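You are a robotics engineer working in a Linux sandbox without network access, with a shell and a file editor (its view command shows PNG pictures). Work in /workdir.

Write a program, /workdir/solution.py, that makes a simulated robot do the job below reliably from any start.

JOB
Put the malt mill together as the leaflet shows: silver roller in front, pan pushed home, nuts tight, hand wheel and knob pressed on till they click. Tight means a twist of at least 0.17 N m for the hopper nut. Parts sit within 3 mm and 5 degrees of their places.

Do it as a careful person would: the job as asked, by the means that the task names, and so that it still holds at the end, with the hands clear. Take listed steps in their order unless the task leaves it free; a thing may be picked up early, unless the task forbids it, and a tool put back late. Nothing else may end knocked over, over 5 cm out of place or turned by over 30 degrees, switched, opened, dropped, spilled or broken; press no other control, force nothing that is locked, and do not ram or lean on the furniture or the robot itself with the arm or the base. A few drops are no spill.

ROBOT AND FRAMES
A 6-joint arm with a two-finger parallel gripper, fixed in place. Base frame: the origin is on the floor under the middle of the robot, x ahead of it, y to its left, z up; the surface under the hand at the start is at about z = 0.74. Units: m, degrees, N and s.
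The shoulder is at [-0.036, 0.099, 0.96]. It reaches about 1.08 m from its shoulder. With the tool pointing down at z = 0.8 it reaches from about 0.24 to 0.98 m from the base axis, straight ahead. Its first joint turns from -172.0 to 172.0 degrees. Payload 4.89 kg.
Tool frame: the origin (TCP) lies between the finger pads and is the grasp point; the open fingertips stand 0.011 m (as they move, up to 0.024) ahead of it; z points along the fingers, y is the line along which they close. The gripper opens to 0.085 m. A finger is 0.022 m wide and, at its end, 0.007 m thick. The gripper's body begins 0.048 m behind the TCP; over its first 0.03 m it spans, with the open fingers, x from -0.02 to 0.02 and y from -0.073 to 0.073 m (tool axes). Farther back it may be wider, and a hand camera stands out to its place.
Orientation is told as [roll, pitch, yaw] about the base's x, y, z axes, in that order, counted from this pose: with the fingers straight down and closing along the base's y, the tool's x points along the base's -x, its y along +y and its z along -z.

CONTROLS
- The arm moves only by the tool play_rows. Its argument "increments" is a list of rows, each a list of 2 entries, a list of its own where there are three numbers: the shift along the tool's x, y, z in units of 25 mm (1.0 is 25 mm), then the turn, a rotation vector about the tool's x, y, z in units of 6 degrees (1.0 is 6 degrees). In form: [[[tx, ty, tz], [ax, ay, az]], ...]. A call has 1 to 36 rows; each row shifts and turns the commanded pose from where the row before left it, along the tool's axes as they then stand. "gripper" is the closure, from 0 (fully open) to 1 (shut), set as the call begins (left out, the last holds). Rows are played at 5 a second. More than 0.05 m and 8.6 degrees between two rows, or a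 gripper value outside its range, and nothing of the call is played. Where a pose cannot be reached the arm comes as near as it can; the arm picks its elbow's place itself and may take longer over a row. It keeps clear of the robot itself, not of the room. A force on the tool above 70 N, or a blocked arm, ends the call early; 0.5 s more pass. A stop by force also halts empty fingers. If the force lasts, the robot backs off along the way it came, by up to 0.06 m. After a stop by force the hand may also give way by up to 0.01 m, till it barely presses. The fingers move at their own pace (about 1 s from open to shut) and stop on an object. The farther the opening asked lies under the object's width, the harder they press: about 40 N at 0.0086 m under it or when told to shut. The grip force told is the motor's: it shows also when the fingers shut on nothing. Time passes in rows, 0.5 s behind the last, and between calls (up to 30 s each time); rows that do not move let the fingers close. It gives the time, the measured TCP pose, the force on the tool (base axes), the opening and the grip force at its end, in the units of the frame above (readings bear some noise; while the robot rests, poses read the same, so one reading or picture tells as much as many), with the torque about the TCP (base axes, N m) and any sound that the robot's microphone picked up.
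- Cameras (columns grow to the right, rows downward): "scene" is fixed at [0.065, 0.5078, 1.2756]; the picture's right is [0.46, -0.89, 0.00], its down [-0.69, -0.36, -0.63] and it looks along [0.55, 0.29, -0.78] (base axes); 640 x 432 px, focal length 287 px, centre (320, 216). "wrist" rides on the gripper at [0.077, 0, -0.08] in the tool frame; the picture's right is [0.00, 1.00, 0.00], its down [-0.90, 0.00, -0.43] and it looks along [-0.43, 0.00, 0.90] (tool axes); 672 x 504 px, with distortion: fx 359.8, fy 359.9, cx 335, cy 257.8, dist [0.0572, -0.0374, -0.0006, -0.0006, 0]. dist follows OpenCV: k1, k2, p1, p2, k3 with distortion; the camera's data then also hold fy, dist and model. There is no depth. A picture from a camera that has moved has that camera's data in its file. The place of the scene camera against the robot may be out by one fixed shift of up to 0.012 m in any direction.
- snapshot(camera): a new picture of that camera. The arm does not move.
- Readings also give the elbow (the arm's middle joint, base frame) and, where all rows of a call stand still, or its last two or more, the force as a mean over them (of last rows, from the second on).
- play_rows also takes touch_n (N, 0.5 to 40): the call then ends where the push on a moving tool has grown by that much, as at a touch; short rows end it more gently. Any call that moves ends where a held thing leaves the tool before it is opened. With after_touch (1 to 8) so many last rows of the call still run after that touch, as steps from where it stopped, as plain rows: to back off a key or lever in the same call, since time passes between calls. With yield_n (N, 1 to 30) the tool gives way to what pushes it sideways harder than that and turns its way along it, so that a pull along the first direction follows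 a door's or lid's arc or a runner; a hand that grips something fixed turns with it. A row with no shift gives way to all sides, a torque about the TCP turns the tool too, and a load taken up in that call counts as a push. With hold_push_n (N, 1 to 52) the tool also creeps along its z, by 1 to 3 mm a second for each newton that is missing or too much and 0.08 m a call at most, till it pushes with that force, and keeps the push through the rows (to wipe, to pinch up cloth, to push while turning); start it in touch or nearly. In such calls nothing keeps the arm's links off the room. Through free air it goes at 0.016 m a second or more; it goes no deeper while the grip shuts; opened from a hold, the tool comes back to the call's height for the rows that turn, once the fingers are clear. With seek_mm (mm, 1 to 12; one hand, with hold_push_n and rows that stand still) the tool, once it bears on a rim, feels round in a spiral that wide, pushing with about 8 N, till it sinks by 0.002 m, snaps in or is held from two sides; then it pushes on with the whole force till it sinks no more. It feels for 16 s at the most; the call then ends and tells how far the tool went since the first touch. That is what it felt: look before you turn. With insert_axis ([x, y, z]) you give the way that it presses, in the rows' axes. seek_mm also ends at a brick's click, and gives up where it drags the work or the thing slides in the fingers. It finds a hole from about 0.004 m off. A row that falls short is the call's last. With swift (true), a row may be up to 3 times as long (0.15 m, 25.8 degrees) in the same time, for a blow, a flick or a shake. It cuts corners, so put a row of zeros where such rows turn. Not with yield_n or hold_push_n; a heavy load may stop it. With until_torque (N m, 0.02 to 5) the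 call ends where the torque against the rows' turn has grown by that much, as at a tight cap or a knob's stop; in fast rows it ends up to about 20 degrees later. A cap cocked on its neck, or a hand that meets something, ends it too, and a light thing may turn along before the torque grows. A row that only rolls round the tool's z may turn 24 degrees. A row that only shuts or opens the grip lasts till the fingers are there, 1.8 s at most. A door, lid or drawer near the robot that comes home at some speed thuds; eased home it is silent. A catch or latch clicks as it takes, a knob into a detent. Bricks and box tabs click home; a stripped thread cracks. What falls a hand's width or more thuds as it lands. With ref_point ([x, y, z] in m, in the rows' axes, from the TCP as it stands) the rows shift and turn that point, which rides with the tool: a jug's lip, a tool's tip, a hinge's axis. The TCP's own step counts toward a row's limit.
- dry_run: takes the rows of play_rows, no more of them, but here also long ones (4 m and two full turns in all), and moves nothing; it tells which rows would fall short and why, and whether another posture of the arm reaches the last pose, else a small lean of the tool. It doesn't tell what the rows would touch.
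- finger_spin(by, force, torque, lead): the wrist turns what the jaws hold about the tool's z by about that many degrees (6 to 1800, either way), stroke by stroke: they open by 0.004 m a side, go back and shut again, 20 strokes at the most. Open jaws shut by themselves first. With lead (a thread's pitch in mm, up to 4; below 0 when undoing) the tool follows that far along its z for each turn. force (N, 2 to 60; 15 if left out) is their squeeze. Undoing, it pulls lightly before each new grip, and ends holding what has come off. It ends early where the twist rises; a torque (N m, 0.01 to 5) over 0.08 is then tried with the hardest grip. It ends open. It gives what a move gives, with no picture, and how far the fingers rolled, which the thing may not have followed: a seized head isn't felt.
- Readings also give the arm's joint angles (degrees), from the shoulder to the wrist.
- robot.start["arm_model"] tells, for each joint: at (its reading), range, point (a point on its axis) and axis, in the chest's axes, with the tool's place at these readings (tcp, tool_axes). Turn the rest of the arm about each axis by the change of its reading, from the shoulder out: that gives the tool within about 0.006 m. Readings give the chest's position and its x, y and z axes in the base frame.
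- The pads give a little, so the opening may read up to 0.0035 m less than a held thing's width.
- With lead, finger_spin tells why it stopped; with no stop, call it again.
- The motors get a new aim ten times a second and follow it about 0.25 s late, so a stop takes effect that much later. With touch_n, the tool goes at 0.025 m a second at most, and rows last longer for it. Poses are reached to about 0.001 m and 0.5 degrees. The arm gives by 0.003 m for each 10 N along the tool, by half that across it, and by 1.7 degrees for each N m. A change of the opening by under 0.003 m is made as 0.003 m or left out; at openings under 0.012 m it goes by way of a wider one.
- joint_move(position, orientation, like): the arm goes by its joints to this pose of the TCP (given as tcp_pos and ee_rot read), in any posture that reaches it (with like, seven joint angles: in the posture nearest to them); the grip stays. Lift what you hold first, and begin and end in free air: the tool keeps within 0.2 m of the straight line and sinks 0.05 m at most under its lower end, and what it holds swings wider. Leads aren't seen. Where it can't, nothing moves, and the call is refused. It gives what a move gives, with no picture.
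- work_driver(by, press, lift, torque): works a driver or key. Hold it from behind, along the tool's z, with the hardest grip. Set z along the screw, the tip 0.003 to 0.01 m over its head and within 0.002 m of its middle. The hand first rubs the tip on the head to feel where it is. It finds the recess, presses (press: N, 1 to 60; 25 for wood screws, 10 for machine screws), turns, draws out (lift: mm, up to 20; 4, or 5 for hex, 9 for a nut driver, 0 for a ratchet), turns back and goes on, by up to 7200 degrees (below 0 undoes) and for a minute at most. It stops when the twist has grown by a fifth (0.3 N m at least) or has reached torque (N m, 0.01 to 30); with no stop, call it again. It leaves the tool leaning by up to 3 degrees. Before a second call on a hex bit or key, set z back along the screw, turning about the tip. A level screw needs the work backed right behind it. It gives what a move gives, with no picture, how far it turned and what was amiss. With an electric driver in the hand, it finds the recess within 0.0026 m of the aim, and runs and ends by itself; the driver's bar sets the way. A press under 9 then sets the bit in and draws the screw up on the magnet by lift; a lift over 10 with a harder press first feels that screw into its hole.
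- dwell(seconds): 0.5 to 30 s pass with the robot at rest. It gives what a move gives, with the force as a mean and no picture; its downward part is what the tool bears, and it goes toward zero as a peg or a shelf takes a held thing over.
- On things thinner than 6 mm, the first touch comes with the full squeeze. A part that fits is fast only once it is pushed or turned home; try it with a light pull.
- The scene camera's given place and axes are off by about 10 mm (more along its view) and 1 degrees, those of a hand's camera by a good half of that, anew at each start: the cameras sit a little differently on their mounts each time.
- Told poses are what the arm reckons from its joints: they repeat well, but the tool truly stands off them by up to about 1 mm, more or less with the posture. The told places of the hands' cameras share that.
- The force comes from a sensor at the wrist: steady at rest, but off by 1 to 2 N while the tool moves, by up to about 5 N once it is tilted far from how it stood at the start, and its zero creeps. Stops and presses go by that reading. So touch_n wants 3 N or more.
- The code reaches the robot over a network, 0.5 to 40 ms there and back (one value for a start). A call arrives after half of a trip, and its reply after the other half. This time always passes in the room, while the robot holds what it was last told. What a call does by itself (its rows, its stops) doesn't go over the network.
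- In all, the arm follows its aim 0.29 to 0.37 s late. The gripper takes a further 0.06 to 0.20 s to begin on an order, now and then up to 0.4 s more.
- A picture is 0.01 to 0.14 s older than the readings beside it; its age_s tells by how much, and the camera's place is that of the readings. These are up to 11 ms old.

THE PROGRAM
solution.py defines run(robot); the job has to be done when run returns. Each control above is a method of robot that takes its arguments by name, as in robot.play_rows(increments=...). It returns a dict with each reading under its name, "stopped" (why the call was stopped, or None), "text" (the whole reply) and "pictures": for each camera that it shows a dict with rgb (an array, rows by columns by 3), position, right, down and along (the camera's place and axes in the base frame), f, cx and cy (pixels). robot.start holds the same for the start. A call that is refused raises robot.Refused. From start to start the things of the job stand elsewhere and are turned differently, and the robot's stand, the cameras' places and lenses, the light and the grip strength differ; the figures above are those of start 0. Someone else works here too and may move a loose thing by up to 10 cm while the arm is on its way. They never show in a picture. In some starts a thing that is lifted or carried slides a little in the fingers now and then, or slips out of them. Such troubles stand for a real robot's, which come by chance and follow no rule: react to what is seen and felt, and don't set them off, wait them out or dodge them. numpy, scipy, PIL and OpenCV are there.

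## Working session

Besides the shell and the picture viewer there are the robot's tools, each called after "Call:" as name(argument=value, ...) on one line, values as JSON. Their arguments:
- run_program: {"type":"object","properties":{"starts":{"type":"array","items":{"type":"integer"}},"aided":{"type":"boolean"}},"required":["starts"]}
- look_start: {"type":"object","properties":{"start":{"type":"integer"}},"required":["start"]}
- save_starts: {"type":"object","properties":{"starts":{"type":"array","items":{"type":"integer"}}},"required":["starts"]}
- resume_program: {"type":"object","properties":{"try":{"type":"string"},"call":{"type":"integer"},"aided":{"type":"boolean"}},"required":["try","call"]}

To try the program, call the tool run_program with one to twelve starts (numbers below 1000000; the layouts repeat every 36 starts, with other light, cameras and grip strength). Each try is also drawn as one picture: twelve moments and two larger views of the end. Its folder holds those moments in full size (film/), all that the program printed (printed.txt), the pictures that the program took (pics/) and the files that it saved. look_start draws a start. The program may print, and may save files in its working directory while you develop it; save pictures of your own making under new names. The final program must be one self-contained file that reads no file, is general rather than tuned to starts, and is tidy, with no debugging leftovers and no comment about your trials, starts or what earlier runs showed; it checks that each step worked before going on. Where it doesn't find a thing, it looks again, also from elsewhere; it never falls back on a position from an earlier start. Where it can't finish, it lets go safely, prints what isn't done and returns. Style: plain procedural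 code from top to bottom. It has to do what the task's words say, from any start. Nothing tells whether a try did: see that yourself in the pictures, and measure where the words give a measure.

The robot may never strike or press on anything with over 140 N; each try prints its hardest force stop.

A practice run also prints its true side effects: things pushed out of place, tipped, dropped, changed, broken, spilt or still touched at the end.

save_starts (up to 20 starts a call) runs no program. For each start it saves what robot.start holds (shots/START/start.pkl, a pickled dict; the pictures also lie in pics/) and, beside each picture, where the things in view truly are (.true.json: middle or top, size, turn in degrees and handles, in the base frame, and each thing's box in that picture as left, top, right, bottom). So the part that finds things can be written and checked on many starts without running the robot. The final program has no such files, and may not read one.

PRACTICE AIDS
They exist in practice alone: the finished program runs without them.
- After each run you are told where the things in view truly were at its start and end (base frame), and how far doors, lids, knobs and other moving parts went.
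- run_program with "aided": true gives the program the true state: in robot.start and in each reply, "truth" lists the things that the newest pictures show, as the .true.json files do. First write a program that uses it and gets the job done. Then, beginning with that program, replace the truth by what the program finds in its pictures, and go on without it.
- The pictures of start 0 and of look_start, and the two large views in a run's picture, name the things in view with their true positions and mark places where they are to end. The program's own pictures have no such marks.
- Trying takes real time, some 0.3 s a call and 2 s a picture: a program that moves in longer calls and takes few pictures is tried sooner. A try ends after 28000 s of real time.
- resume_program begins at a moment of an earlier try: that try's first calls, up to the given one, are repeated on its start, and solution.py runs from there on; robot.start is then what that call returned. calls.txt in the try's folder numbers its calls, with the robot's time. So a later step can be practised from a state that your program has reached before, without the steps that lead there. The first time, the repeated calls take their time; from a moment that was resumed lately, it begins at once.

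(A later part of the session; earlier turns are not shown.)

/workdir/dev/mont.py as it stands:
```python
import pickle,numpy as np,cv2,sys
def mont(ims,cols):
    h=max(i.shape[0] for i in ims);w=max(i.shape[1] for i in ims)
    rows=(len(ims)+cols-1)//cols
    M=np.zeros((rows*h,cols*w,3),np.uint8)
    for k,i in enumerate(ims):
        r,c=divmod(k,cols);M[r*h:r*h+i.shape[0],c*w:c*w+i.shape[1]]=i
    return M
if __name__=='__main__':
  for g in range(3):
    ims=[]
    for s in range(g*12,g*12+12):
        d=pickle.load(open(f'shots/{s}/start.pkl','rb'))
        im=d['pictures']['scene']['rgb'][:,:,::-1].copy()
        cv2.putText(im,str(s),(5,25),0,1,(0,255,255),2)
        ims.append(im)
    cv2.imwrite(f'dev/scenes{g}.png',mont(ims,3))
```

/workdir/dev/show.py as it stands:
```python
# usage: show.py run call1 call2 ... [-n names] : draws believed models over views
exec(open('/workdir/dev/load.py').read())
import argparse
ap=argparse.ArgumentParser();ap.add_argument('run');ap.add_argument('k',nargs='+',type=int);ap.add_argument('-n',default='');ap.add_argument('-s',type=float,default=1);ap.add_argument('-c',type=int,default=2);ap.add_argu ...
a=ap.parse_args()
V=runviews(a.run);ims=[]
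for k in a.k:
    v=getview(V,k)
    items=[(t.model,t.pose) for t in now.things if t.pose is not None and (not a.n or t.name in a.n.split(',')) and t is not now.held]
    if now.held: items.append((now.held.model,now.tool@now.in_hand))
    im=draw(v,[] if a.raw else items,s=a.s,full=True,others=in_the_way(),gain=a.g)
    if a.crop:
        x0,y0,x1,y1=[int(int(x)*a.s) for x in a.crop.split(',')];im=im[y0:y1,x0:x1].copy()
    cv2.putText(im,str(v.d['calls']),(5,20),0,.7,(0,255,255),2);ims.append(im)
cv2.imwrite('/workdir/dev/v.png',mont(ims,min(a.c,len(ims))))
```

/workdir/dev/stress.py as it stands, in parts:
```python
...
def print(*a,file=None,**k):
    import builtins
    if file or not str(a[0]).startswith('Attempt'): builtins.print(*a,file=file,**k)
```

```bash
cd /workdir; cat dev/src/80_mount.py
```

```text
# ---------------------------------------------------------------- fitting the parts

HOVER = {'black roller': 42, 'silver roller': 42, 'keeper': 30, 'hopper': 22, 'guard': 40, 'lid': 14}
THREAD, STROKE = 6.0, 25
# Twists in N m: the aim, and what will do where the fingers slide round the nut before that.
TIGHT, TIGHT_ENOUGH = 0.3, 0.22


def guide_for(part):
    """What a part is lined up with."""
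    return next(other for other in now.things if other.name == ('hopper' if part.name in ('guard', 'lid') else 'frame'))


def line_up(seat, offset):
    """Bring the held part to an offset (mm) from its seat, looking at it and at the mill."""
    travel(now.frame.pose @ at(*offset) @ seat @ inverse(now.in_hand))
    for _ in range(3):
        view = look()
        if not check_mill(view, guide_for(now.held)):
            raise Failed('the mill is not where it was')
        check_hold(view)
        goal = now.frame.pose @ at(*offset) @ seat @ inverse(now.in_hand)
        correction = gap(goal, now.tool)[0]
        settle(goal)
        if correction < 5 * MM:
            break


def way_to_seat(seat):
    """What the held part lacks of its seat, in mm along the frame's axes."""
    held = inverse(now.frame.pose) @ now.tool @ now.in_hand
    return (apply(seat, now.held.model.middle) - apply(held, now.held.model.middle)) / MM


def feed(way, step=1.0, force=8):
    """Shift the tool by millimetres along the frame's axes until it presses on something."""
    through = feel(now.frame.pose[:3, :3] @ np.array(way) * MM, step * MM, force)
    if now.held is not None and fingers_empty():
        raise Failed('the %s slipped out of the fingers' % now.held.name)
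    return through


def seek(direction):
    """Let a part that bears on a rim feel round for its way in, along a direction of the frame."""
    axis = now.aim[:3, :3].T @ now.frame.pose[:3, :3] @ direction
    play([], rest=2, seek_mm=3, hold_push_n=10, insert_axis=axis.tolist())
    now.aim = now.tool


def clicked():
    """Whether the last thing heard was the click of a push fit."""
    return now.heard.endswith('snap')


def back_out(way):
    """Draw the held part back by millimetres along the frame's axes; one that is stuck is let go."""
    if not feed(way, 2, 16):
        name = now.held.name
        release()
        raise Failed('the %s is stuck on the mill' % name)


def insert(seat, direction, hover, short=0.0, force=12):
    """Bring the held part along a direction of the frame to its seat, or to so many mm short of it."""
    now.heard = ''
    for _ in range(3):
        line_up(seat, -hover * direction)
        for seeking in False, True:
            if seeking:
                seek(direction)
            feed(direction * (way_to_seat(seat) @ direction - short + 3), force=force)
            LOG('way', _r(way_to_seat(seat)))
            if clicked() or way_to_seat(seat) @ direction < short + (2.2 if seeking else 1.5):
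                return
        back_out(direction * (way_to_seat(seat) @ direction - hover))
    raise Failed('the %s does not go on to its seat' % now.held.name)


def slide_in_pan(seat):
    """Lower the pan between the cheeks, just short of the back wall, and push it home."""
    for _ in range(3):
        line_up(seat, (0, -12, 112))
        if feed((0, 0, -80), 4, 12):
            feed((0, 0, -38))
        LOG('way', _r(way_to_seat(seat)))
        if way_to_seat(seat)[2] > -6:
            feed((0, 17, 0), force=9)
            LOG('way', _r(way_to_seat(seat)))
            if way_to_seat(seat)[1] < 3:
                return
        back_out((0, way_to_seat(seat)[1] - 12, 0))
        back_out((0, 0, way_to_seat(seat)[2] + 112))
    raise Failed('the pan does not go home')


def press_on(seat):
    """Press the knob or the hand wheel on to its shaft till it clicks."""
    inward = -seat[:3, 2]
    insert(seat, inward, 22, force=10)
    for force in 13, 17:
        if not clicked():
            feed(7 * inward, 0.7, force)
    if not clicked():
        back_out(-22 * inward)
        raise Failed('the %s does not click' % now.held.name)


def twist_felt(poses):
    """The twist about the tool's axis at the end of a move."""
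    play(poses)
    return -now.torque @ now.tool[:3, 2]


def wrench(start):
    """One slow stroke with a firm grip, ending once the nut is tight; gives the twist that it came to."""
    zero, twists, most = np.mean([twist_felt([start]) for _ in range(4)]), [0.0, 0.0], 0.0
    set_fingers(0)
    for angle in range(3, 2 * STROKE, 3):
        twists.append(twist_felt([start @ turn(EZ, angle)]) - zero)
        most = max(most, np.mean(twists[-3:]))
        if most >= TIGHT:
            break
    LOG('twists', _r(twists, 2))
    return most


def screw_down(seat):
    """Set a nut on its stud, run it down in strokes that clear the hopper, and tighten it."""
    insert(seat, -EZ, 20, THREAD, force=5)
    loose, light, snug, twists = closure(ajar(now.grasp)), closure(now.grasp.width - 4), False, []
    set_fingers(ajar(now.grasp))
    settle(now.frame.pose @ at(z=THREAD - 1) @ seat @ inverse(now.grasp.pose @ now.in_hand) @ now.grasp.pose)
    start, end = now.aim @ turn(EZ, -STROKE), now.aim @ turn(EZ, STROKE)
    for _ in range(75):
        play([now.aim] + line(now.aim, start, angle=12.5), gripper=loose)
        if not snug:
            snug = not play([start] + line(start, end, angle=12.5), gripper=light, until_torque=0.15)
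            continue
        twists.append(wrench(start))
        snug = twists[-1] > 0.06
        if twists[-1] >= TIGHT or sum(twist > TIGHT_ENOUGH for twist in twists) == 3:
            set_fingers(ajar(now.grasp))
            move(start @ turn(EZ, STROKE))
            return
    release()
    raise Failed('the nut does not come tight')


def is_seated(part):
    """Whether pictures show a part on its seat; where the first leaves doubt, it looks from other sides."""
    views = [look()]
    check_mill(views[0], guide_for(part))
    pose, share = fit(views, part.model, part.pose, ON_SEAT, (4, 3, 2), in_the_way(part))
    LOG('seated', part.name, _m(part.pose, pose, part), '%.2f' % share)
    if share > 0.7 and displacement(part, pose, part.pose) < 2 * MM:
        return True
    views += views_round(apply(part.pose, part.model.middle), 0.25)
    pose, share = fit(views, part.model, part.pose, ON_SEAT, (4, 3, 2), in_the_way(part))
    other, other_share = fit_widely(views, part, pose, ANYHOW)
    LOG('examined', part.name, len(views), _m(part.pose, pose, part), '%.2f' % share, _m(part.pose, other, part), '%.2f' % other_share)
    pose, share = (other, other_share) if other_share > share + 0.05 else (pose, share)
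    return share > 0.35 and displacement(part, pose, part.pose) < 3 * MM


def mount_part(part):
    seat = fetch(part)
    if part.name == 'pan':
        slide_in_pan(seat)
    elif part.name == 'nut':
        screw_down(seat)
    elif part.name in HOVER:
        insert(seat, -EZ, HOVER[part.name])
    else:
        press_on(seat)
    release()
    part.on_mill, part.pose = seat, now.frame.pose @ seat
    if not is_seated(part):
        part.on_mill = None
        raise Failed('the %s is not on its seat' % part.name)


# ---------------------------------------------------------------- the job

ATTEMPTS = 12


def persist(step, thing):
    """Do a step; after a mishap, free the hand, find the mill and the thing again and try anew."""
    now.mishaps, now.tried = [], []
    for attempt in range(ATTEMPTS):
        try:
            if attempt:
                clear_hand()
                find_mill()
            if thing.pose is None or (attempt and thing is not now.frame):
                search(thing)
            return step(thing)
        except Failed as trouble:
            now.mishaps, now.tried = now.mishaps + now.tried, []
            print('Attempt %d with the %s: %s.' % (attempt + 1, thing.name, trouble))
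            LOG('TROUBLE', thing.name, _r(apply(inverse(now.frame.pose), now.tool[:3, 3]) / MM, 0), str(trouble).replace('the arm was stopped on its way: stopped', ''))
    raise Failed('no attempt with the %s worked' % thing.name)


def withdraw():
    """Leave the hand empty, open and well above the table."""
    try:
        if now.held is not None or now.tool[2, 3] < now.table + 0.1:
            clear_hand()
        ahead = now.tool if now.frame.pose is None else now.frame.pose
        travel(polar(outward(ahead[:3, 3])[0], 0.48, now.table + 0.36) @ FINGERS_DOWN)
        set_fingers(FULL_OPENING)
    except (Failed, now.robot.Refused) as trouble:
        print('The hand stays where it is: %s.' % trouble)


def run(robot):
    now.robot, now.heard, now.held, now.views, now.chance = robot, '', None, [], np.random.default_rng(0)
    now.table, now.tint, now.outline, now.room, now.mount, now.zoom = TABLE_HEIGHT, None, None, None, np.eye(4), 1.0
    now.frame, now.parts, now.rest = mill_frame(), mill_parts(), new_thing('rest', rest_model(), HALF_TURNS)
    now.things = [now.frame] + now.parts + [now.rest, new_thing('leaflet', leaflet_model())]
    read(robot.start)
    now.aim = now.tool
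    try:
        survey()
        persist(face_frame, now.frame)
        for part in now.parts:
            persist(mount_part, part)
        print('The mill is assembled.')
    except (Failed, robot.Refused) as trouble:
        print('Stopped: %s.' % trouble)
        print('Not fitted: %s.' % ', '.join(part.name for part in now.parts if part.on_mill is None))
    withdraw()
```

```bash
cd /workdir; ls runs/038_start80; head -60 runs/038_start80/log.txt | tail -30 | cut -c1-220; echo; grep -n -A25 'face_frame' runs/038_start82/log.txt | head -60 | cut -c1-220
```

```text
calls.txt
film
film.png
log.txt
pics
printed.txt
solution.py
state_31.pkl
views.pkl
  54.2        guard 0.55 0.93 [150.0, 607.0, 740.0] 96
  54.2       odd guard [0.4]
  54.2    fit guard [0.0, 0.0, -0.0, -0.0, 0.0, -0.0] 0.92
  54.2        lid 0.72 0.68 [217.0, 769.0, 740.0] 61
  54.2       odd lid [0.4]
  54.2    fit lid [0.1, -0.0, -0.0, -0.0, 0.0, -0.0] 0.66
  54.2        rest 0.67 0.72 [695.0, 387.0, 739.0] 153
  54.2       odd rest [0.4]
  54.2    fit rest [0.0, 0.2, -0.2, -0.0, -0.0, -0.0] 0.73
  54.2        hopper 0.39 0.76 [412.0, 866.0, 739.0] 82
  54.2       odd hopper [0.4]
  54.2    fit hopper [0.3, 0.1, -0.4, -0.0, 0.1, 0.1] 0.75
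  54.2        black roller 0.51 0.81 [715.0, 423.0, 745.0] 153
  54.2       odd black roller [0.72, 0.06]
  54.2    fit black roller [0.1, 0.1, -0.1, 0.0, -0.0, 0.0] 0.81
  54.2        silver roller 0.52 0.78 [676.0, 350.0, 746.0] -27
  54.2       odd silver roller [0.8, 0.08]
  54.2    fit silver roller [0.1, 0.0, 0.0, 0.0, 0.0, 0.0] 0.76
  54.2        keeper 0.65 0.84 [432.0, 283.0, 739.0] -5
  54.2       odd keeper [0.4]
  54.2    fit keeper [0.0, -0.0, -0.1, 0.0, 0.0, 0.0] 0.87
  54.2        keeper 0.62 0.83 [482.0, 338.0, 739.0] 33
  54.2       odd keeper [0.4]
  54.2    fit keeper [-0.0, 0.0, -0.0, 0.0, -0.0, 0.0] 0.84
  54.2        knob 0.63 0.87 [141.0, 891.0, 739.0] 3
  54.2       odd knob [0.4, 0.05]
  54.2    fit knob [0.0, -0.3, -0.1, 0.0, -0.0, 0.0] 0.87
  54.2        nut 0.63 0.82 [360.0, 400.0, 739.0] 4
  54.2       odd nut [0.4]
  54.2    fit nut [0.0, 0.0, -0.1, 0.0, 0.0, 0.0] 0.83

68:  52.3 > face_frame frame #31 cpu 27
69-  52.3 > take #31 cpu 27
70-  74.0 #33 look
71-  74.0    fit frame [-0.1, -0.2, 0.1, -0.0, -0.0, 0.1] 0.84
72-  74.0    fit frame [-0.6, -1.7, -0.1, -0.0, -0.0, -1.8] 0.85
73-  74.0       odd frame [0.59, 0.13]
74-  81.2 #36 10 {'touch_n': 8.0} F [0.1, -0.3, 0.3] w 68.4  
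75-  81.2 #37 look
76-  81.2    fit frame [-0.0, 0.3, 0.2, 0.1, -0.0, -0.0] 0.82
77-  84.9 #39 6 {'touch_n': 40.0} F [-0.3, 0.0, -22.7] w 50.1  
78-  84.9 #40 look
79-  84.9    tight [-0.0, 0.2, -0.5, 0.1, -0.1, -0.1] 0.59
80-  84.9    in hand [0.5, 0.1, -1.4, 0.2, -1.0, 0.0] 0.83
81-  84.9 > set_down #40 cpu 30
82-  92.3 #42 26 {'touch_n': 12.0} F [0.1, 0.2, -21.3] w 51.3 stopped in row 14: the force on the tool changed by as much as was asked; the commanded pose now lies on the row's line, as far along as the tool got 
83-  94.1 #43 15 {'touch_n': 12.0} F [1.8, -0.7, -19.6] w 51.3 stopped in row 6: force on the tool chang 
84-  95.7 #44 14 {'touch_n': 12.0} F [0.7, 0.5, -21.0] w 51.3 stopped in row 5: force on the tool chang 
85-  95.7 TROUBLE frame [71.0, 36.0, 115.0] there is something in the way of the frame
86-  95.7 > clear_hand #44 cpu 30
87-  95.7 > set_down #44 cpu 30
88- 105.1 #46 26 {'touch_n': 12.0} F [0.2, -0.1, -19.7] w 51.3 stopped in row 16: force on the tool chan 
89- 106.6 #47 14 {'touch_n': 12.0} F [1.1, -0.2, -20.8] w 51.3 stopped in row 5: force on the tool chang 
90- 107.6 #48 24 {'touch_n': 8.0} F [-0.6, -1.0, -20.8] w 50.7 stopped in row 3: force on the tool chang 
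91- 108.6 #49 24 {'touch_n': 8.0} F [-0.2, -1.3, -20.8] w 50.7 stopped in row 3: force on the tool chang 
92- 108.6 > release #49 cpu 30
93- 112.1 > find_mill #51 cpu 31
--
95: 116.4 > face_frame frame #54 cpu 31
96- 116.4 > take #54 cpu 31
97- 119.8 #56 look
98- 119.8       odd frame [0.34, 0.16]
99- 126.1 #58 10 {'touch_n': 8.0} F [0.1, -0.4, 0.5] w 68.4  
100- 126.1 #59 look
101- 129.4 #61 6 {'touch_n': 40.0} F [2.3, 1.1, -18.4] w 51.9  
102- 129.4 #62 look
103- 129.4    tight [-0.1, -0.0, 0.1, -0.0, 0.0, 0.0] 0.28
104- 129.4    in hand [-0.1, -0.0, 0.1, -0.0, 0.0, 0.0] 0.28
105- 129.4 TROUBLE frame [-56.0, -0.0, 129.0] the frame is not in the fingers as it was taken
106- 129.4 > clear_hand #62 cpu 34
107- 129.4 > set_down #62 cpu 34
108- 133.0 #64 26 {'touch_n': 12.0} F [0.1, 1.1, -18.9] w 52.5 stopped in row 6: force on the tool chang 
109- 134.7 #65 25 {'touch_n': 12.0} F [1.8, -0.3, -18.8] w 52.5 stopped in row 6: force on the tool chang 
110- 135.8 #66 29 {'touch_n': 8.0} F [0.1, 0.4, -19.3] w 52.5 stopped in row 3: force on the tool chang 
111- 136.8 #67 30 {'touch_n': 8.0} F [-0.4, 0.9, -19.3] w 52.5 stopped in row 3: force on the tool chang 
112- 136.8 > release #67 cpu 34
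113- 140.1 > find_mill #69 cpu 34
114- 144.6 #72 look
115- 147.4 #74 look
116- 150.1 #76 look
117- 152.8 #78 look
118- 152.8        frame 0.37 0.76 [617.0, 538.0, 739.0] -118
119- 152.8       odd frame [0.79, 0.17]
```

```bash
cd /workdir; grep -n -A60 'mount_part guard' runs/038_start78/log.txt | cut -c1-220
```

```text
469:1010.2 > mount_part guard #477 cpu 140
470-1010.2 plan guard 0.21
471-1010.2 > take #477 cpu 140
472-1016.5 #479 look
473-1016.5    fit guard [-0.1, -0.0, -0.1, 0.0, -0.0, 0.2] 0.88
474-1016.5       odd guard [0.4]
475-1023.3 #483 11 {'touch_n': 8.0} F [-0.3, 0.7, 0.1] w 29.3  
476-1023.3 #484 look
477-1023.3    fit guard [-0.3, -0.1, 0.1, -0.0, -0.0, 0.0] 0.81
478-1026.9 #486 6 {'touch_n': 14.0} F [0.1, 0.3, -0.9] w 12.1  
479-1026.9 #487 look
480-1026.9    tight [0.2, 0.3, 0.3, -0.0, 0.0, -0.0] 0.86
481-1026.9    in hand [0.2, 0.3, 0.3, -0.0, 0.0, -0.0] 0.86
482-1026.9 > line_up #487 cpu 140
483-1037.4 #490 look
484-1037.4    fit hopper [0.4, 0.9, 0.0, -0.0, 0.0, 0.1] 0.74
485-1037.4    tight [0.3, -0.1, -0.3, -0.0, 0.0, -0.0] 0.88
486-1037.4    in hand [0.3, -0.1, -0.3, -0.0, 0.0, -0.0] 0.88
487-1048.7 #494 36 {'touch_n': 12.0} F [-0.3, 0.3, 0.2] w 12.1  
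488-1050.8 #495 7 {'touch_n': 12.0} F [-0.7, -1.3, 4.1] w 12.1  
489-1050.8 way [-0.4, -0.1, 0.6]
490-1050.8 > release #495 cpu 141
491-1053.5 #498 look
492-1053.5    fit hopper [-0.0, -0.2, -0.1, -0.0, 0.0, -0.2] 0.87
493-1053.5 seated guard [-0.1, 0.0, -0.5, -0.1, 0.2, 0.1] 0.81
494-1053.5 > mount_part lid #498 cpu 141
495-1053.5 plan lid 0.06
496-1053.5 > take #498 cpu 141
497-1059.6 #500 look
498-1059.6    fit lid [0.6, -0.0, 0.1, 0.0, 0.0, -0.1] 0.98
499-1059.6       odd lid [0.4]
500-1064.9 #503 10 {'touch_n': 8.0} F [-0.1, 0.5, 0.3] w 35.9  
501-1064.9 #504 look
502-1064.9 TROUBLE lid [-476.0, -35.0, 36.0] the lid is not between the fingers
503-1064.9 > clear_hand #504 cpu 141
504-1068.5 #505 8 {'touch_n': 12.0} F [-0.2, 0.3, 0.2] w 35.9  
505-1068.5 > find_mill #505 cpu 141
506-1076.4 #508 look
507-1076.4    fit frame [-0.1, -0.4, 0.0, 0.0, -0.0, 0.2] 0.88
508-1076.4 > search lid #508 cpu 142
509-1080.7 #510 look
510-1083.5 #512 look
511-1086.3 #514 look
512-1086.3        lid 0.72 0.87 [-102.0, 752.0, 739.0] 23
513-1086.3       odd lid [0.4]
514-1086.3    fit lid [-0.0, -0.1, -0.3, -0.0, -0.0, 0.0] 0.86
515-1086.3       stray lid [-99.0, 745.0, 750.0] 0.82
516-1086.3       odd lid [0.4]
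517-1086.3       odd lid [0.4]
518-1086.3       poses lid [1.25, 1.25, 1.25, 1.25, 1.25] 1.25 [-501.0, -80.0, 13.0] share 0.87 tilt 1
519-1086.3    fit lid [-0.1, -0.1, -0.3, -0.0, -0.0, 0.0] 0.86
520-1086.3       odd lid [0.4]
521-1086.3       odd lid [0.4]
522-1086.3       poses lid [0.0] 0.00 [0.0, 0.0, 203.0] share 0.00 tilt 0
523-1086.3       odd lid [0.4]
524-1086.3       odd lid [0.4]
525-1086.3       poses lid [1.26, 1.26, 1.25, 1.25, 1.25] 1.26 [-501.0, -80.0, 13.0] share 0.87 tilt 1
526-1086.3    fit lid [-0.1, -0.1, -0.3, -0.0, -0.0, 0.0] 0.86
527-1086.3 > examine lid #514 cpu 150
528-1098.2 #516 look
529-1101.2 #518 look
```

```bash
cd /workdir; sed -n 529,620p runs/038_start78/log.txt | cut -c1-220; cat runs/038_start78/printed.txt; ls runs/038_start78/film
```

```text
1101.2 #518 look
1103.9 #520 look
1103.9       odd lid [0.4]
1103.9       odd lid [0.4]
1103.9       poses lid [1.25, 1.22, 1.21, 1.21, 1.21] 1.21 [-501.0, -80.0, 13.0] share 0.82 tilt 0
1103.9    fit lid [0.1, 0.0, -0.3, 0.0, -0.0, 0.0] 0.84
1103.9 FOUND lid [-501.0, -80.0, 13.0] tilt 0
1103.9 > mount_part lid #520 cpu 155
1103.9 plan lid 0.06
1103.9 > take #520 cpu 155
1111.7 #522 look
1111.7    fit lid [0.1, 0.0, 0.1, -0.0, -0.0, 0.0] 0.99
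1111.7       odd lid [0.4]
1115.9 #524 10 {'touch_n': 8.0} F [0.0, 0.9, 0.4] w 35.9  
1115.9 #525 look
1115.9    fit lid [-0.2, 0.2, -0.1, -0.0, -0.0, -0.0] 0.86
1119.7 #527 6 {'touch_n': 14.0} F [0.3, 0.2, -0.8] w 17.9  
1119.7 #528 look
1119.7    tight [0.1, 0.2, 0.2, -0.0, 0.0, -0.0] 0.81
1119.7    in hand [0.1, 0.2, 0.2, -0.0, 0.0, -0.0] 0.81
1119.7 > line_up #528 cpu 156
1130.8 #531 look
1130.8    fit hopper [0.3, 0.4, 0.0, -0.0, -0.0, -0.1] 0.78
1130.8    tight [-0.2, -0.0, -0.5, -0.0, 0.0, -0.0] 0.83
1130.8    in hand [-0.2, -0.0, -0.5, -0.0, 0.0, -0.0] 0.83
1138.2 #535 17 {'touch_n': 12.0} F [-0.5, -0.6, 6.4] w 17.9  
1138.2 way [0.3, -0.1, 0.4]
1138.2 > release #535 cpu 156
1141.6 #538 look
1141.6    fit hopper [0.2, -0.1, 0.1, 0.0, -0.0, -0.1] 0.81
1141.6 seated lid [-0.6, 0.3, -0.9, -0.2, 0.0, -0.0] 0.88
1141.6 > mount_part knob #538 cpu 156
1141.6 plan knob 2.53
1141.6 > take #538 cpu 156
1146.4 #540 look
1146.4    fit knob [0.8, -0.7, 0.1, -0.0, 0.0, 0.0] 0.79
1146.4    fit knob [-4.6, -1.3, 0.1, -0.0, 0.0, -0.1] 0.78
1146.4       odd knob [0.4, 0.19]
1152.1 #543 10 {'touch_n': 8.0} F [1.0, 1.0, -0.2] w 46.8  {'the forearm leant on something, up to 16 N': ''}
1152.1 #544 look
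1152.1    fit knob [0.2, -0.0, 0.1, 0.0, -0.0, -0.3] 0.91
1153.6 #545 1 {'gripper': 0.79} F [0.7, 1.3, 0.4] w 27.7  {'the forearm leant on something, up to 13 N': ''}
1155.5 #546 6 {'touch_n': 14.0} F [0.6, 1.8, -0.5] w 27.7  {'the forearm leant on something, up to 10 N': ''}
1155.5 #547 look
1155.5    tight [-0.2, -0.0, 1.5, 0.0, 0.0, 0.0] 0.81
1155.5    in hand [-0.2, -0.0, 1.5, 0.0, 0.0, 0.0] 0.81
1155.5 > line_up #547 cpu 157
1162.2 #549 look
1162.2    fit frame [0.6, -1.3, 0.0, -0.0, 0.0, -0.0] 0.85
1162.2    tight [-0.1, 0.0, 0.2, 0.0, 0.0, 0.0] 0.83
1162.2    in hand [-0.1, 0.0, 0.2, 0.0, 0.0, 0.0] 0.83
1170.2 #552 25 {'touch_n': 10.0} F [-2.3, 0.2, 0.1] w 27.7 stopped in row 25: force on the tool chan {'heard': 'snap'}
1172.0 #553 5 {'touch_n': 10.0} F [-2.1, 0.0, 0.0] w 27.7 stopped in row 5: force on the tool chang 
1172.0 way [1.7, 0.4, -0.5]
1172.0 > release #553 cpu 157
1174.8 #556 look
1174.8    fit frame [-1.8, 0.3, -0.4, -0.0, 0.0, 0.0] 0.81
1174.8 seated knob [0.9, -0.6, 1.0, 0.1, -0.1, 0.0] 0.87
1174.8 > mount_part hand wheel #556 cpu 157
1174.8 plan hand wheel 2.23
1174.8 > take #556 cpu 157
1184.6 #559 look
1184.6    fit hand wheel [-0.3, 0.1, 0.1, 0.0, 0.0, -0.1] 0.95
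1184.6       odd hand wheel [0.82, 0.28]
1190.2 #562 10 {'touch_n': 8.0} F [3.2, 2.3, 0.8] w 40.6  
1190.2 #563 look
1190.2    fit hand wheel [-0.6, 0.5, 0.4, 0.0, 0.0, 0.1] 0.94
1193.7 #565 6 {'touch_n': 14.0} F [2.5, 2.9, -0.7] w 21.8  
1193.7 #566 look
1193.7    tight [-0.4, 0.1, 0.4, 0.0, 0.0, 0.0] 0.87
1193.7    in hand [-0.4, 0.1, 0.4, 0.0, 0.0, 0.0] 0.87
1193.7 > line_up #566 cpu 158
1202.7 #569 look
1202.7    fit frame [0.7, -0.2, 0.1, -0.0, 0.0, 0.3] 0.79
1202.7    tight [-0.4, 0.3, 1.1, 0.0, 0.0, -0.0] 0.90
1202.7    in hand [-0.4, 0.3, 1.1, 0.0, 0.0, -0.0] 0.90
1211.1 #572 25 {'touch_n': 10.0} F [2.4, 0.8, -0.4] w 21.8 stopped in row 25: force on the tool chan {'heard': 'snap'}
1212.3 #573 3 {'touch_n': 10.0} F [7.1, -0.9, -1.2] w 21.8  
1212.3 way [0.4, -0.4, -0.2]
1212.3 > release #573 cpu 158
1215.5 #576 look
1215.5    fit frame [-0.4, 0.1, -0.1, -0.0, 0.0, -0.2] 0.85
1215.5 seated hand wheel [-0.4, 0.6, -0.1, 0.0, -0.0, -0.3] 0.82
1215.5 > withdraw #576 cpu 159
1221.5 END cpu 159 #578 mount [-3.8, 7.5, -2.7, 0.2, -0.0, 0.4] 1.0017 0.7402
Attempt 1 with the silver roller: the silver roller is not between the fingers.
Attempt 1 with the lid: the lid is not between the fingers.
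The mill is assembled.
00_0s.png
01_41s.png
02_78s.png
03_125s.png
04_182s.png
05_267s.png
06_397s.png
07_502s.png
08_702s.png
09_966s.png
10_1075s.png
11_1222s.png
```

```bash
cd /workdir; grep -A30 'face_frame' runs/038_start80/log.txt | head -70 | cut -c1-200; sed -n 40,50p runs/038_start82/calls.txt | cut -c1-400
```

```text
  54.2 > face_frame frame #31 cpu 26
  54.2 > take #31 cpu 27
  70.9 #33 look
  70.9    fit frame [-0.1, -0.4, 0.2, -0.1, -0.0, 0.0] 0.83
  70.9    fit frame [0.3, 1.8, -0.1, -0.0, -0.0, -1.8] 0.82
  70.9       odd frame [0.59, 0.11]
  79.5 #37 10 {'touch_n': 8.0} F [-1.2, 0.5, 0.2] w 68.4  
  79.5 #38 look
  79.5    fit frame [-0.0, -0.0, 0.1, -0.1, 0.0, 0.0] 0.77
  82.9 #40 6 {'touch_n': 40.0} F [-1.0, -0.5, -22.7] w 50.7  
  82.9 #41 look
  82.9    tight [0.2, -0.3, -0.2, -0.0, -0.0, 0.0] 0.38
  82.9    in hand [0.9, 0.0, -2.7, -0.3, -2.2, -0.0] 0.50
  82.9 > set_down #41 cpu 30
  90.2 #43 26 {'touch_n': 12.0} F [-1.8, -1.4, -17.7] w 51.2 stopped in row 7: the force on the tool changed by as much as was asked; the commanded pose now lies on the row's line, as far along as the
  92.0 #44 25 {'touch_n': 12.0} F [-2.1, -1.1, -16.8] w 51.2 stopped in row 6: force on the tool chang 
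  92.0 TROUBLE frame [0.0, -55.0, 131.0] there is something in the way of the frame
  92.0 > clear_hand #44 cpu 30
  92.0 > set_down #44 cpu 30
  98.3 #46 26 {'touch_n': 12.0} F [-3.0, -1.3, -16.1] w 50.4 stopped in row 8: force on the tool chang 
 100.4 #47 23 {'touch_n': 12.0} F [-2.3, 0.3, -15.9] w 50.4 stopped in row 8: force on the tool chang 
 102.4 #48 21 {'touch_n': 12.0} F [-3.1, 1.9, -15.4] w 49.9 stopped in row 8: force on the tool chang 
 104.3 #49 20 {'touch_n': 12.0} F [-1.2, -0.1, -13.8] w 49.9 stopped in row 7: force on the tool chang 
 106.0 #50 19 {'touch_n': 12.0} F [-1.3, -0.8, -14.0] w 49.9 stopped in row 6: force on the tool chang 
 107.0 #51 25 {'touch_n': 8.0} F [-0.7, -0.5, -14.3] w 49.9 stopped in row 3: force on the tool chang 
 108.1 #52 25 {'touch_n': 8.0} F [-1.0, -0.4, -13.4] w 49.9 stopped in row 3: force on the tool chang 
 108.1 > release #52 cpu 30
 111.5 > find_mill #54 cpu 30
 116.8 #57 look
 119.7 #59 look
 122.7 #61 look
40 84.9 s snapshot
41 88.9 s play_rows
42 92.3 s play_rows
43 94.1 s play_rows
44 95.7 s play_rows
45 101.3 s play_rows
46 105.1 s play_rows
47 106.6 s play_rows
48 107.6 s play_rows
49 108.6 s play_rows
50 109.6 s play_rows
```

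```bash
cd /workdir; for r in runs/035_start* runs/038_start*; do echo $r; grep -A14 'face_frame' $r/log.txt | grep -E 'in hand' | head -1;  awk '/> face_frame/{f=1} /> mount_part/{exit} f&&/> set_down/{g=1;next} g&&/> /{exit} g{print}' $r/log.txt | cut -c1-90; done; grep -l leant runs/*/log.txt
```

```text
runs/035_start48
  78.0    in hand [0.6, 0.0, -1.0, -0.4, -0.8, -0.1] 0.79
  93.1 #42 26 {'touch_n': 12.0} F [-0.6, -0.6, -19.8] w 50.0 stopped in row 25: the force 
  94.5 #43 6 {'touch_n': 12.0} F [-0.7, 0.2, -21.4] w 50.0 stopped in row 5: force on the 
runs/035_start53
  77.1    in hand [0.5, -0.5, -2.3, 0.3, -1.5, 0.3] 0.88
  87.6 #43 26 {'touch_n': 12.0} F [-0.1, 0.0, -21.7] w 51.2 stopped in row 22: the force o
  89.3 #44 8 {'touch_n': 12.0} F [0.6, -1.6, -18.8] w 51.2 stopped in row 6: force on the 
runs/035_start61
  77.7    in hand [-0.4, 0.0, -0.6, 0.3, 0.6, -0.1] 0.84
  87.4 #43 26 {'touch_n': 12.0} F [1.5, -1.0, -20.9] w 50.1 stopped in row 26: the force o
  89.1 #44 6 {'touch_n': 12.0} F [-1.0, -1.0, -19.9] w 50.1 stopped in row 6: force on the
runs/035_start62
  78.7    in hand [-0.0, -0.1, -0.7, 0.1, 1.0, -0.1] 0.85
  89.5 #41 26 {'touch_n': 12.0} F [0.7, -1.7, -20.1] w 50.0 stopped in row 25: the force o
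  91.0 #42 6 {'touch_n': 12.0} F [1.1, -1.8, -20.4] w 50.0 stopped in row 5: force on the 
runs/035_start63
  77.8    in hand [-0.2, -0.1, -0.0, -0.0, 0.0, 0.0] 0.74
runs/035_start64
  74.9    in hand [-0.1, -0.0, -1.3, 0.2, 0.9, -0.1] 0.83
  85.5 #42 26 {'touch_n': 12.0} F [0.7, -0.5, -20.7] w 50.0 stopped in row 25: the force o
  87.0 #43 6 {'touch_n': 12.0} F [0.1, -0.5, -20.9] w 50.0 stopped in row 5: force on the 
runs/035_start65
  77.7    in hand [-0.3, -0.2, -0.9, -0.4, -0.9, 0.0] 0.85
  93.1 #43 26 {'touch_n': 12.0} F [-0.3, 0.6, -20.5] w 50.4 stopped in row 24: the force o
  94.7 #44 6 {'touch_n': 12.0} F [-0.8, 0.0, -20.6] w 50.1 stopped in row 6: force on the 
runs/035_start66
  75.0    in hand [0.1, 0.6, -0.1, 0.0, -0.0, -0.0] 0.77
runs/035_start67
  77.8    in hand [-0.1, 0.0, -0.7, 0.2, -0.9, 0.2] 0.86
  89.3 #41 26 {'touch_n': 12.0} F [-0.6, -0.7, -23.3] w 50.0 stopped in row 25: the force 
  90.8 #42 6 {'touch_n': 12.0} F [-1.6, -0.7, -20.9] w 50.0 stopped in row 5: force on the
runs/035_start68
  82.8    in hand [-0.5, 0.4, -1.1, 0.3, 1.0, -0.1] 0.78
  92.8 #42 26 {'touch_n': 12.0} F [-0.1, -1.7, -19.9] w 50.2 stopped in row 26: the force 
  94.5 #43 6 {'touch_n': 12.0} F [-0.4, -1.2, -19.9] w 50.2 stopped in row 6: force on the
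runs/035_start69
  80.6    in hand [-0.5, -0.2, -1.8, 0.3, 1.5, -0.1] 0.80
  88.8 #44 26 {'touch_n': 12.0} F [-0.4, -0.1, -21.1] w 50.9 stopped in row 23: the force 
  90.7 #45 7 {'touch_n': 12.0} F [-0.4, -0.5, -20.2] w 50.9 stopped in row 7: force on the
runs/035_start70
  76.6    in hand [-0.2, 0.3, -1.1, 0.5, 1.2, -0.0] 0.83
  84.7 #42 26 {'touch_n': 12.0} F [-0.2, -0.8, -20.8] w 50.7 stopped in row 25: the force 
  86.3 #43 6 {'touch_n': 12.0} F [-0.1, -1.0, -20.2] w 50.3 stopped in row 5: force on the
runs/038_start71
  84.5    in hand [0.3, -0.1, -1.8, 0.3, 1.0, 0.0] 0.78
  93.7 #42 26 {'touch_n': 12.0} F [0.4, -1.0, -19.7] w 50.2 stopped in row 25: the force o
  95.4 #43 6 {'touch_n': 12.0} F [0.0, -1.1, -19.7] w 50.2 stopped in row 6: force on the 
runs/038_start72
  83.3    in hand [0.1, -0.2, -0.5, -0.1, -0.1, 0.0] 0.77
  97.7 #42 26 {'touch_n': 12.0} F [-0.7, -0.5, -19.2] w 50.0 stopped in row 24: the force 
  99.2 #43 6 {'touch_n': 12.0} F [-1.5, -0.4, -19.6] w 50.0 stopped in row 5: force on the
runs/038_start73
  85.2    in hand [0.6, 0.2, -0.5, -0.4, -0.7, -0.0] 0.77
 101.7 #45 26 {'touch_n': 12.0} F [-1.4, 0.2, -20.1] w 50.4 stopped in row 25: the force o
 103.2 #46 6 {'touch_n': 12.0} F [-1.1, -0.7, -19.7] w 49.9 stopped in row 5: force on the
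runs/038_start74
  80.6    in hand [-0.4, 0.3, -2.5, 0.3, 1.5, -0.1] 0.83
  92.5 #43 26 {'touch_n': 12.0} F [-0.9, 1.3, -19.5] w 50.8 stopped in row 25: the force o
  94.1 #44 6 {'touch_n': 12.0} F [-0.9, -1.0, -19.5] w 50.8 stopped in row 6: force on the
runs/038_start75
  83.5    in hand [-0.0, -0.3, -1.3, 0.3, -0.8, 0.2] 0.84
  92.6 #42 26 {'touch_n': 12.0} F [-0.8, 0.4, -19.8] w 49.9 stopped in row 25: the force o
  94.1 #43 6 {'touch_n': 12.0} F [-1.4, 0.9, -20.4] w 49.9 stopped in row 5: force on the 
runs/038_start76
  86.9    in hand [0.1, 0.4, -1.7, 0.1, -1.1, 0.1] 0.81
  97.0 #43 26 {'touch_n': 12.0} F [-0.6, -1.7, -20.8] w 50.4 stopped in row 23: the force 
  98.8 #44 7 {'touch_n': 12.0} F [-0.9, 0.9, -19.8] w 50.4 stopped in row 7: force on the 
runs/038_start77
  76.9    in hand [-0.1, 0.7, -1.0, 0.2, 0.8, -0.2] 0.88
  86.1 #41 26 {'touch_n': 12.0} F [-0.7, 0.1, -20.6] w 50.0 stopped in row 25: the force o
  87.7 #42 6 {'touch_n': 12.0} F [0.2, -1.1, -20.4] w 50.0 stopped in row 5: force on the 
runs/038_start78
  82.7    in hand [-0.2, -0.1, -0.3, 0.0, -0.1, 0.1] 0.69
  96.3 #42 26 {'touch_n': 12.0} F [0.4, -0.3, -21.2] w 49.9 stopped in row 25: the force o
  97.9 #43 7 {'touch_n': 12.0} F [-0.3, 0.7, -20.9] w 49.9 stopped in row 5: force on the 
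runs/038_start79
  78.2    in hand [0.2, -0.7, -1.1, -0.2, -0.9, 0.3] 0.79
  92.5 #42 26 {'touch_n': 12.0} F [-1.3, 0.3, -21.1] w 50.0 stopped in row 25: the force o
  94.1 #43 6 {'touch_n': 12.0} F [-0.7, -0.1, -21.2] w 50.0 stopped in row 6: force on the
runs/038_start80
  82.9    in hand [0.9, 0.0, -2.7, -0.3, -2.2, -0.0] 0.50
  90.2 #43 26 {'touch_n': 12.0} F [-1.8, -1.4, -17.7] w 51.2 stopped in row 7: the force o
  92.0 #44 25 {'touch_n': 12.0} F [-2.1, -1.1, -16.8] w 51.2 stopped in row 6: force on th
  92.0 TROUBLE frame [0.0, -55.0, 131.0] there is something in the way of the frame
runs/038_start81
  81.8    in hand [-0.3, -0.4, -1.4, 0.1, -0.9, 0.2] 0.90
  90.6 #43 26 {'touch_n': 12.0} F [-1.1, -0.6, -20.2] w 49.9 stopped in row 25: the force 
  92.0 #44 6 {'touch_n': 12.0} F [-0.5, -0.2, -20.9] w 49.9 stopped in row 4: force on the
runs/038_start82
  84.9    in hand [0.5, 0.1, -1.4, 0.2, -1.0, 0.0] 0.83
  92.3 #42 26 {'touch_n': 12.0} F [0.1, 0.2, -21.3] w 51.3 stopped in row 14: the force on
  94.1 #43 15 {'touch_n': 12.0} F [1.8, -0.7, -19.6] w 51.3 stopped in row 6: force on the
  95.7 #44 14 {'touch_n': 12.0} F [0.7, 0.5, -21.0] w 51.3 stopped in row 5: force on the 
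  95.7 TROUBLE frame [71.0, 36.0, 115.0] there is something in the way of the frame
runs/035_start63/log.txt
runs/038_start78/log.txt
```

```bash
cd /workdir; python3 dev/show.py 038_start80 33 38 41 -n frame -c 3 -s 0.9; cp dev/v.png dev/v1.png; python3 - <<'E'
from PIL import Image
a=[Image.open('/workdir/runs/038_start78/film/%s.png'%n) for n in ('10_1075s','11_1222s')]
print(a[0].size)
w,h=a[0].size
im=Image.new('RGB',(2*w,h)); im.paste(a[0],(0,0)); im.paste(a[1],(w,0)); im.save('/workdir/dev/v2.png')
E
```

```text
(640, 400)
```

View /workdir/dev/v1.png

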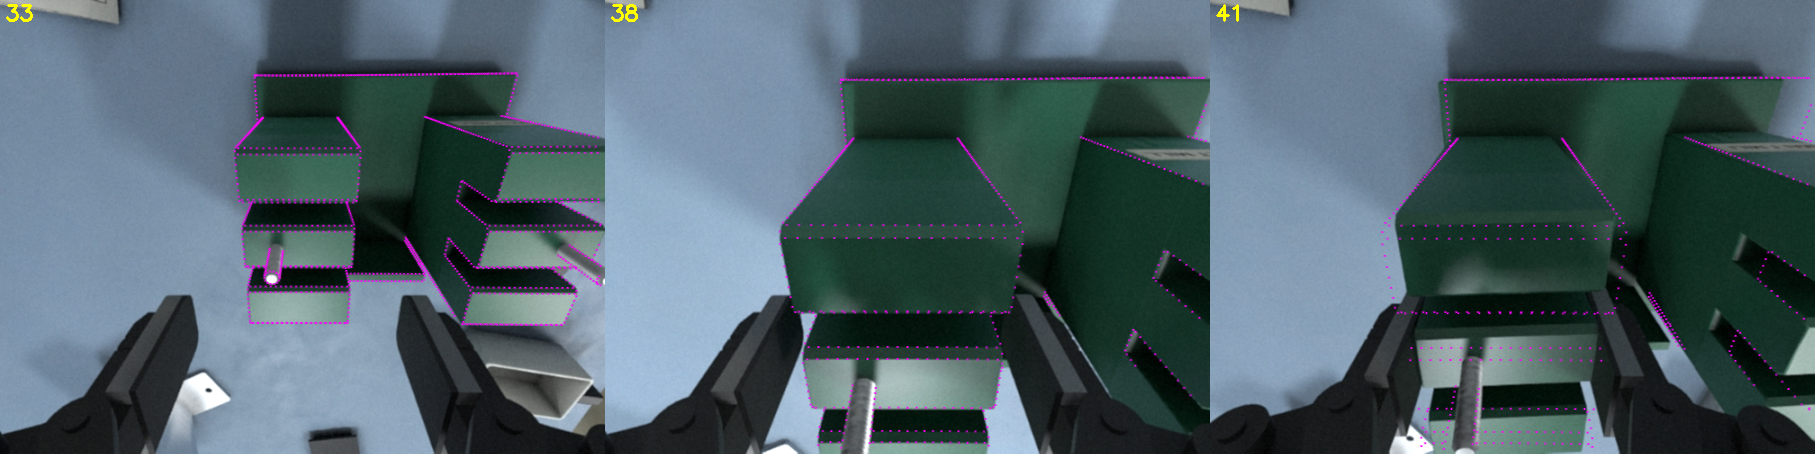

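View /workdir/dev/v2.png

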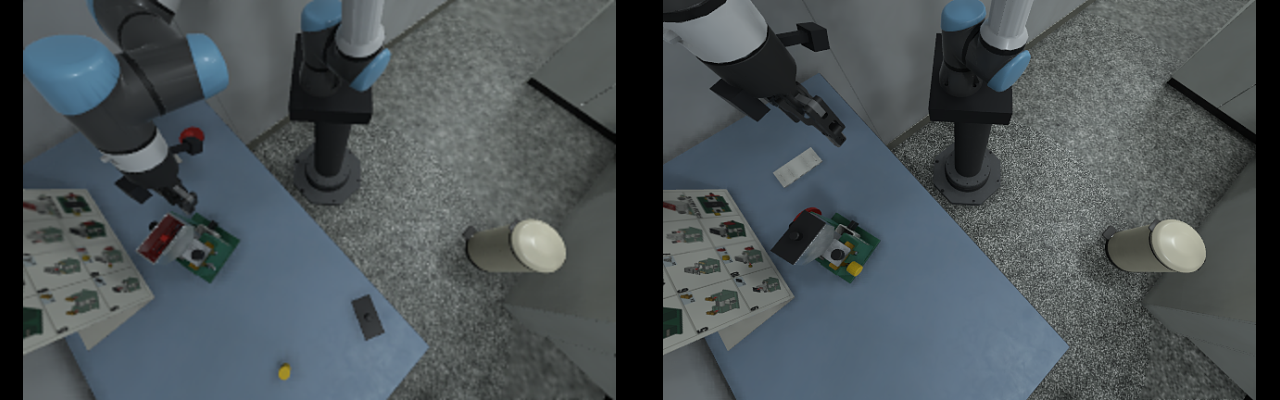

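```bash
cd /workdir; grep -B8 -A3 leant runs/035_start63/log.txt | cut -c1-200; cat dev/load.py
```

```text
 986.0 plan knob 2.69
 986.0 > take #498 cpu 78
 992.0 #500 look
 992.0    fit knob [0.4, 0.0, 0.1, 0.0, 0.0, 0.0] 0.84
 992.0    fit knob [1.9, -2.7, 0.1, 0.0, 0.0, -0.3] 0.84
 992.0    fit knob [-0.4, 0.5, 0.1, 0.0, 0.0, -0.0] 0.85
 992.0    fit knob [-2.6, -1.3, 0.1, 0.0, 0.0, -0.0] 0.84
 992.0    fit knob [-0.9, -5.1, 0.0, -0.0, -0.0, -0.1] 0.53
1000.1 #505 11 {'touch_n': 8.0} F [-0.5, -0.7, -2.7] w 46.3 stopped in row 9: the arm was blocked (forearm on something outside); the commanded pose is now the measured one {'the forearm leant on some
1000.1 TROUBLE knob [-375.0, 103.0, 66.0] the fingers met something on their way to the knob
1000.1 > clear_hand #505 cpu 78
1003.5 #506 8 {'touch_n': 12.0} F [-0.7, -0.7, -2.7] w 46.3  
import glob,pickle,time,sys
sys.path.insert(0,'/workdir/dev')
for f in sorted(glob.glob('/workdir/dev/src/*.py')): exec(compile(open(f).read(),f,'exec'))
from mont import mont
def L(p): return pickle.load(open(p,'rb'))
def loadview(p,own=False):
    d=L(p);v=make_view(d['pic']);v.rgb=d['pic']['rgb'];v.tool=d['tool'];v.hand=[(hand_model(round(d['opening'])),d['tool'])];v.truth=d.get('truth');v.d=d
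    if own: now.mount,now.zoom=d['mount'],d['zoom']
    mount(v);return v
def draw(view,items,s=1,pad=15,gain=1.3,size=None,full=False,others=()):
    px=np.vstack([project(view,apply(p,visible_edges(view,m,p,others)[0])) for m,p in items]+[np.zeros((0,2))])
    if full or not len(px): x0,y0,x1,y1=0,0,672,504
    else: x0,y0=np.maximum(px.min(0)-pad,0).astype(int);x1,y1=(px.max(0)+pad).astype(int)
    im=view.rgb[y0:y1,x0:x1,::-1]
    if size: s=size/max(im.shape[:2])
    im=cv2.resize(np.clip(im*gain,0,255).astype(np.uint8),None,fx=s,fy=s,interpolation=cv2.INTER_CUBIC if s>1 else cv2.INTER_AREA)
    for u,v in (px-[x0,y0]+0.5)*s-0.5: cv2.circle(im,(int(u*16),int(v*16)),12 if s>1.5 else 6,(255,0,255),-1,cv2.LINE_AA,4)
    return im
now.things,now.held,now.room,now.table,now.mount,now.zoom=[],None,None,0.74,np.eye(4),1.0
def state(path):
    now.frame,now.parts=mill_frame(),mill_parts()
    now.things=[now.frame]+now.parts+[new_thing('rest',rest_model()),new_thing('leaflet',leaflet_model())]
    d=L(glob.glob('/workdir/runs/'+path)[0]); now.aim,now.mount,now.zoom,now.table,now.room=[d[k] for k in('aim','mount','zoom','table','room')]; now.tool=now.aim; now.opening=85
    for t,(p,o) in zip(now.things,d['things']): t.pose,t.on_mill=p,o
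np.set_printoptions(precision=3,suppress=True,linewidth=160)
VERB=False;now.mishaps=[];now.chance=np.random.default_rng(0)
def LOG(*a):
    if VERB: print(*a)
def _r(x,n=1): return np.round(np.asarray(x,float),n).tolist()
_NAMES={'mill frame':'frame','grist pan':'pan','drive roller':'silver roller','idle roller':'black roller','bearing keeper':'keeper','malt hopper':'hopper','finger guard':'guard','hopper lid':'lid','hopper nut':'nut','hand wheel':'hand wheel','roller knob':'knob','roller rest':'rest'}
def _truth_pose(t):
    n=_NAMES[t['name']];p=shift(t['centre'][0],t['centre'][1],0.74)@turn(EZ,t['yaw'])
    if n=='pan': p=p@at(0,12.75)
    if 'roller' in n: p=p@turn(EZ,90 if 'silver' in n else -90)@at(-10.7,0,6)
    return n,p
def fresh():
    now.frame,now.parts=mill_frame(),mill_parts()
    now.things=[now.frame]+now.parts+[new_thing('rest',rest_model(),HALF_TURNS),new_thing('leaflet',leaflet_model())]
    now.held,now.room,now.table,now.mount,now.zoom=None,None,0.74,np.eye(4),1.0
    now.rest=now.things[-2]; now.heard=''; now.outline=None
def _d(a,b):
    d=inverse(a)@b; return _r(np.r_[d[:3,3]/MM,rotation_vector(d)])
def _m(a,b,t):
    m=shift(*t.model.middle); return _d(a@m,b@m)
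def runviews(run):
    folder=sorted(glob.glob('/workdir/runs/%s'%(run[:-1] if run.endswith('/') else run+'*')))[0];V={}
    with open(folder+'/views.pkl','rb') as f:
        while True:
            try: d=pickle.load(f)
            except Exception: break
            d['folder']=folder;V[d['calls']]=d
    pics=sorted(glob.glob(folder+'/pics/*_wrist.png'),key=lambda p:int(p.split('/')[-1].split('_')[0]))[1:]
    for d,p in zip(list(V.values())[::-1],pics[::-1]): d['png']=p
    fresh();return V
def setstate(d):
    for k in 'aim tool opening mount zoom table room outline tint'.split(): setattr(now,k,d[k])
    for t,(p,o) in zip(now.things,d['things']): t.pose,t.on_mill=p,o
    now.held=None
    if d['held']:
        now.held,now.in_hand=now.things[d['held'][0]],d['held'][1];now.grasp=SimpleNamespace(pose=d['held'][2],width=d['held'][3])
def getview(V,k,state=True):
    k=min(c for c in V if c>=k);d=V[k]
    if state: setstate(d)
    rgb=cv2.imread(d['png'])[:,:,::-1].copy();v=make_view(dict(d['pic'],rgb=rgb));v.rgb=rgb;v.d=d
    v.hand=[(hand_model(round(d['opening'])),d['tool'])]
    if d['held']: v.hand.append((now.things[d['held'][0]].model,d['tool']@d['held'][1]))
    mount(v);return v
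```

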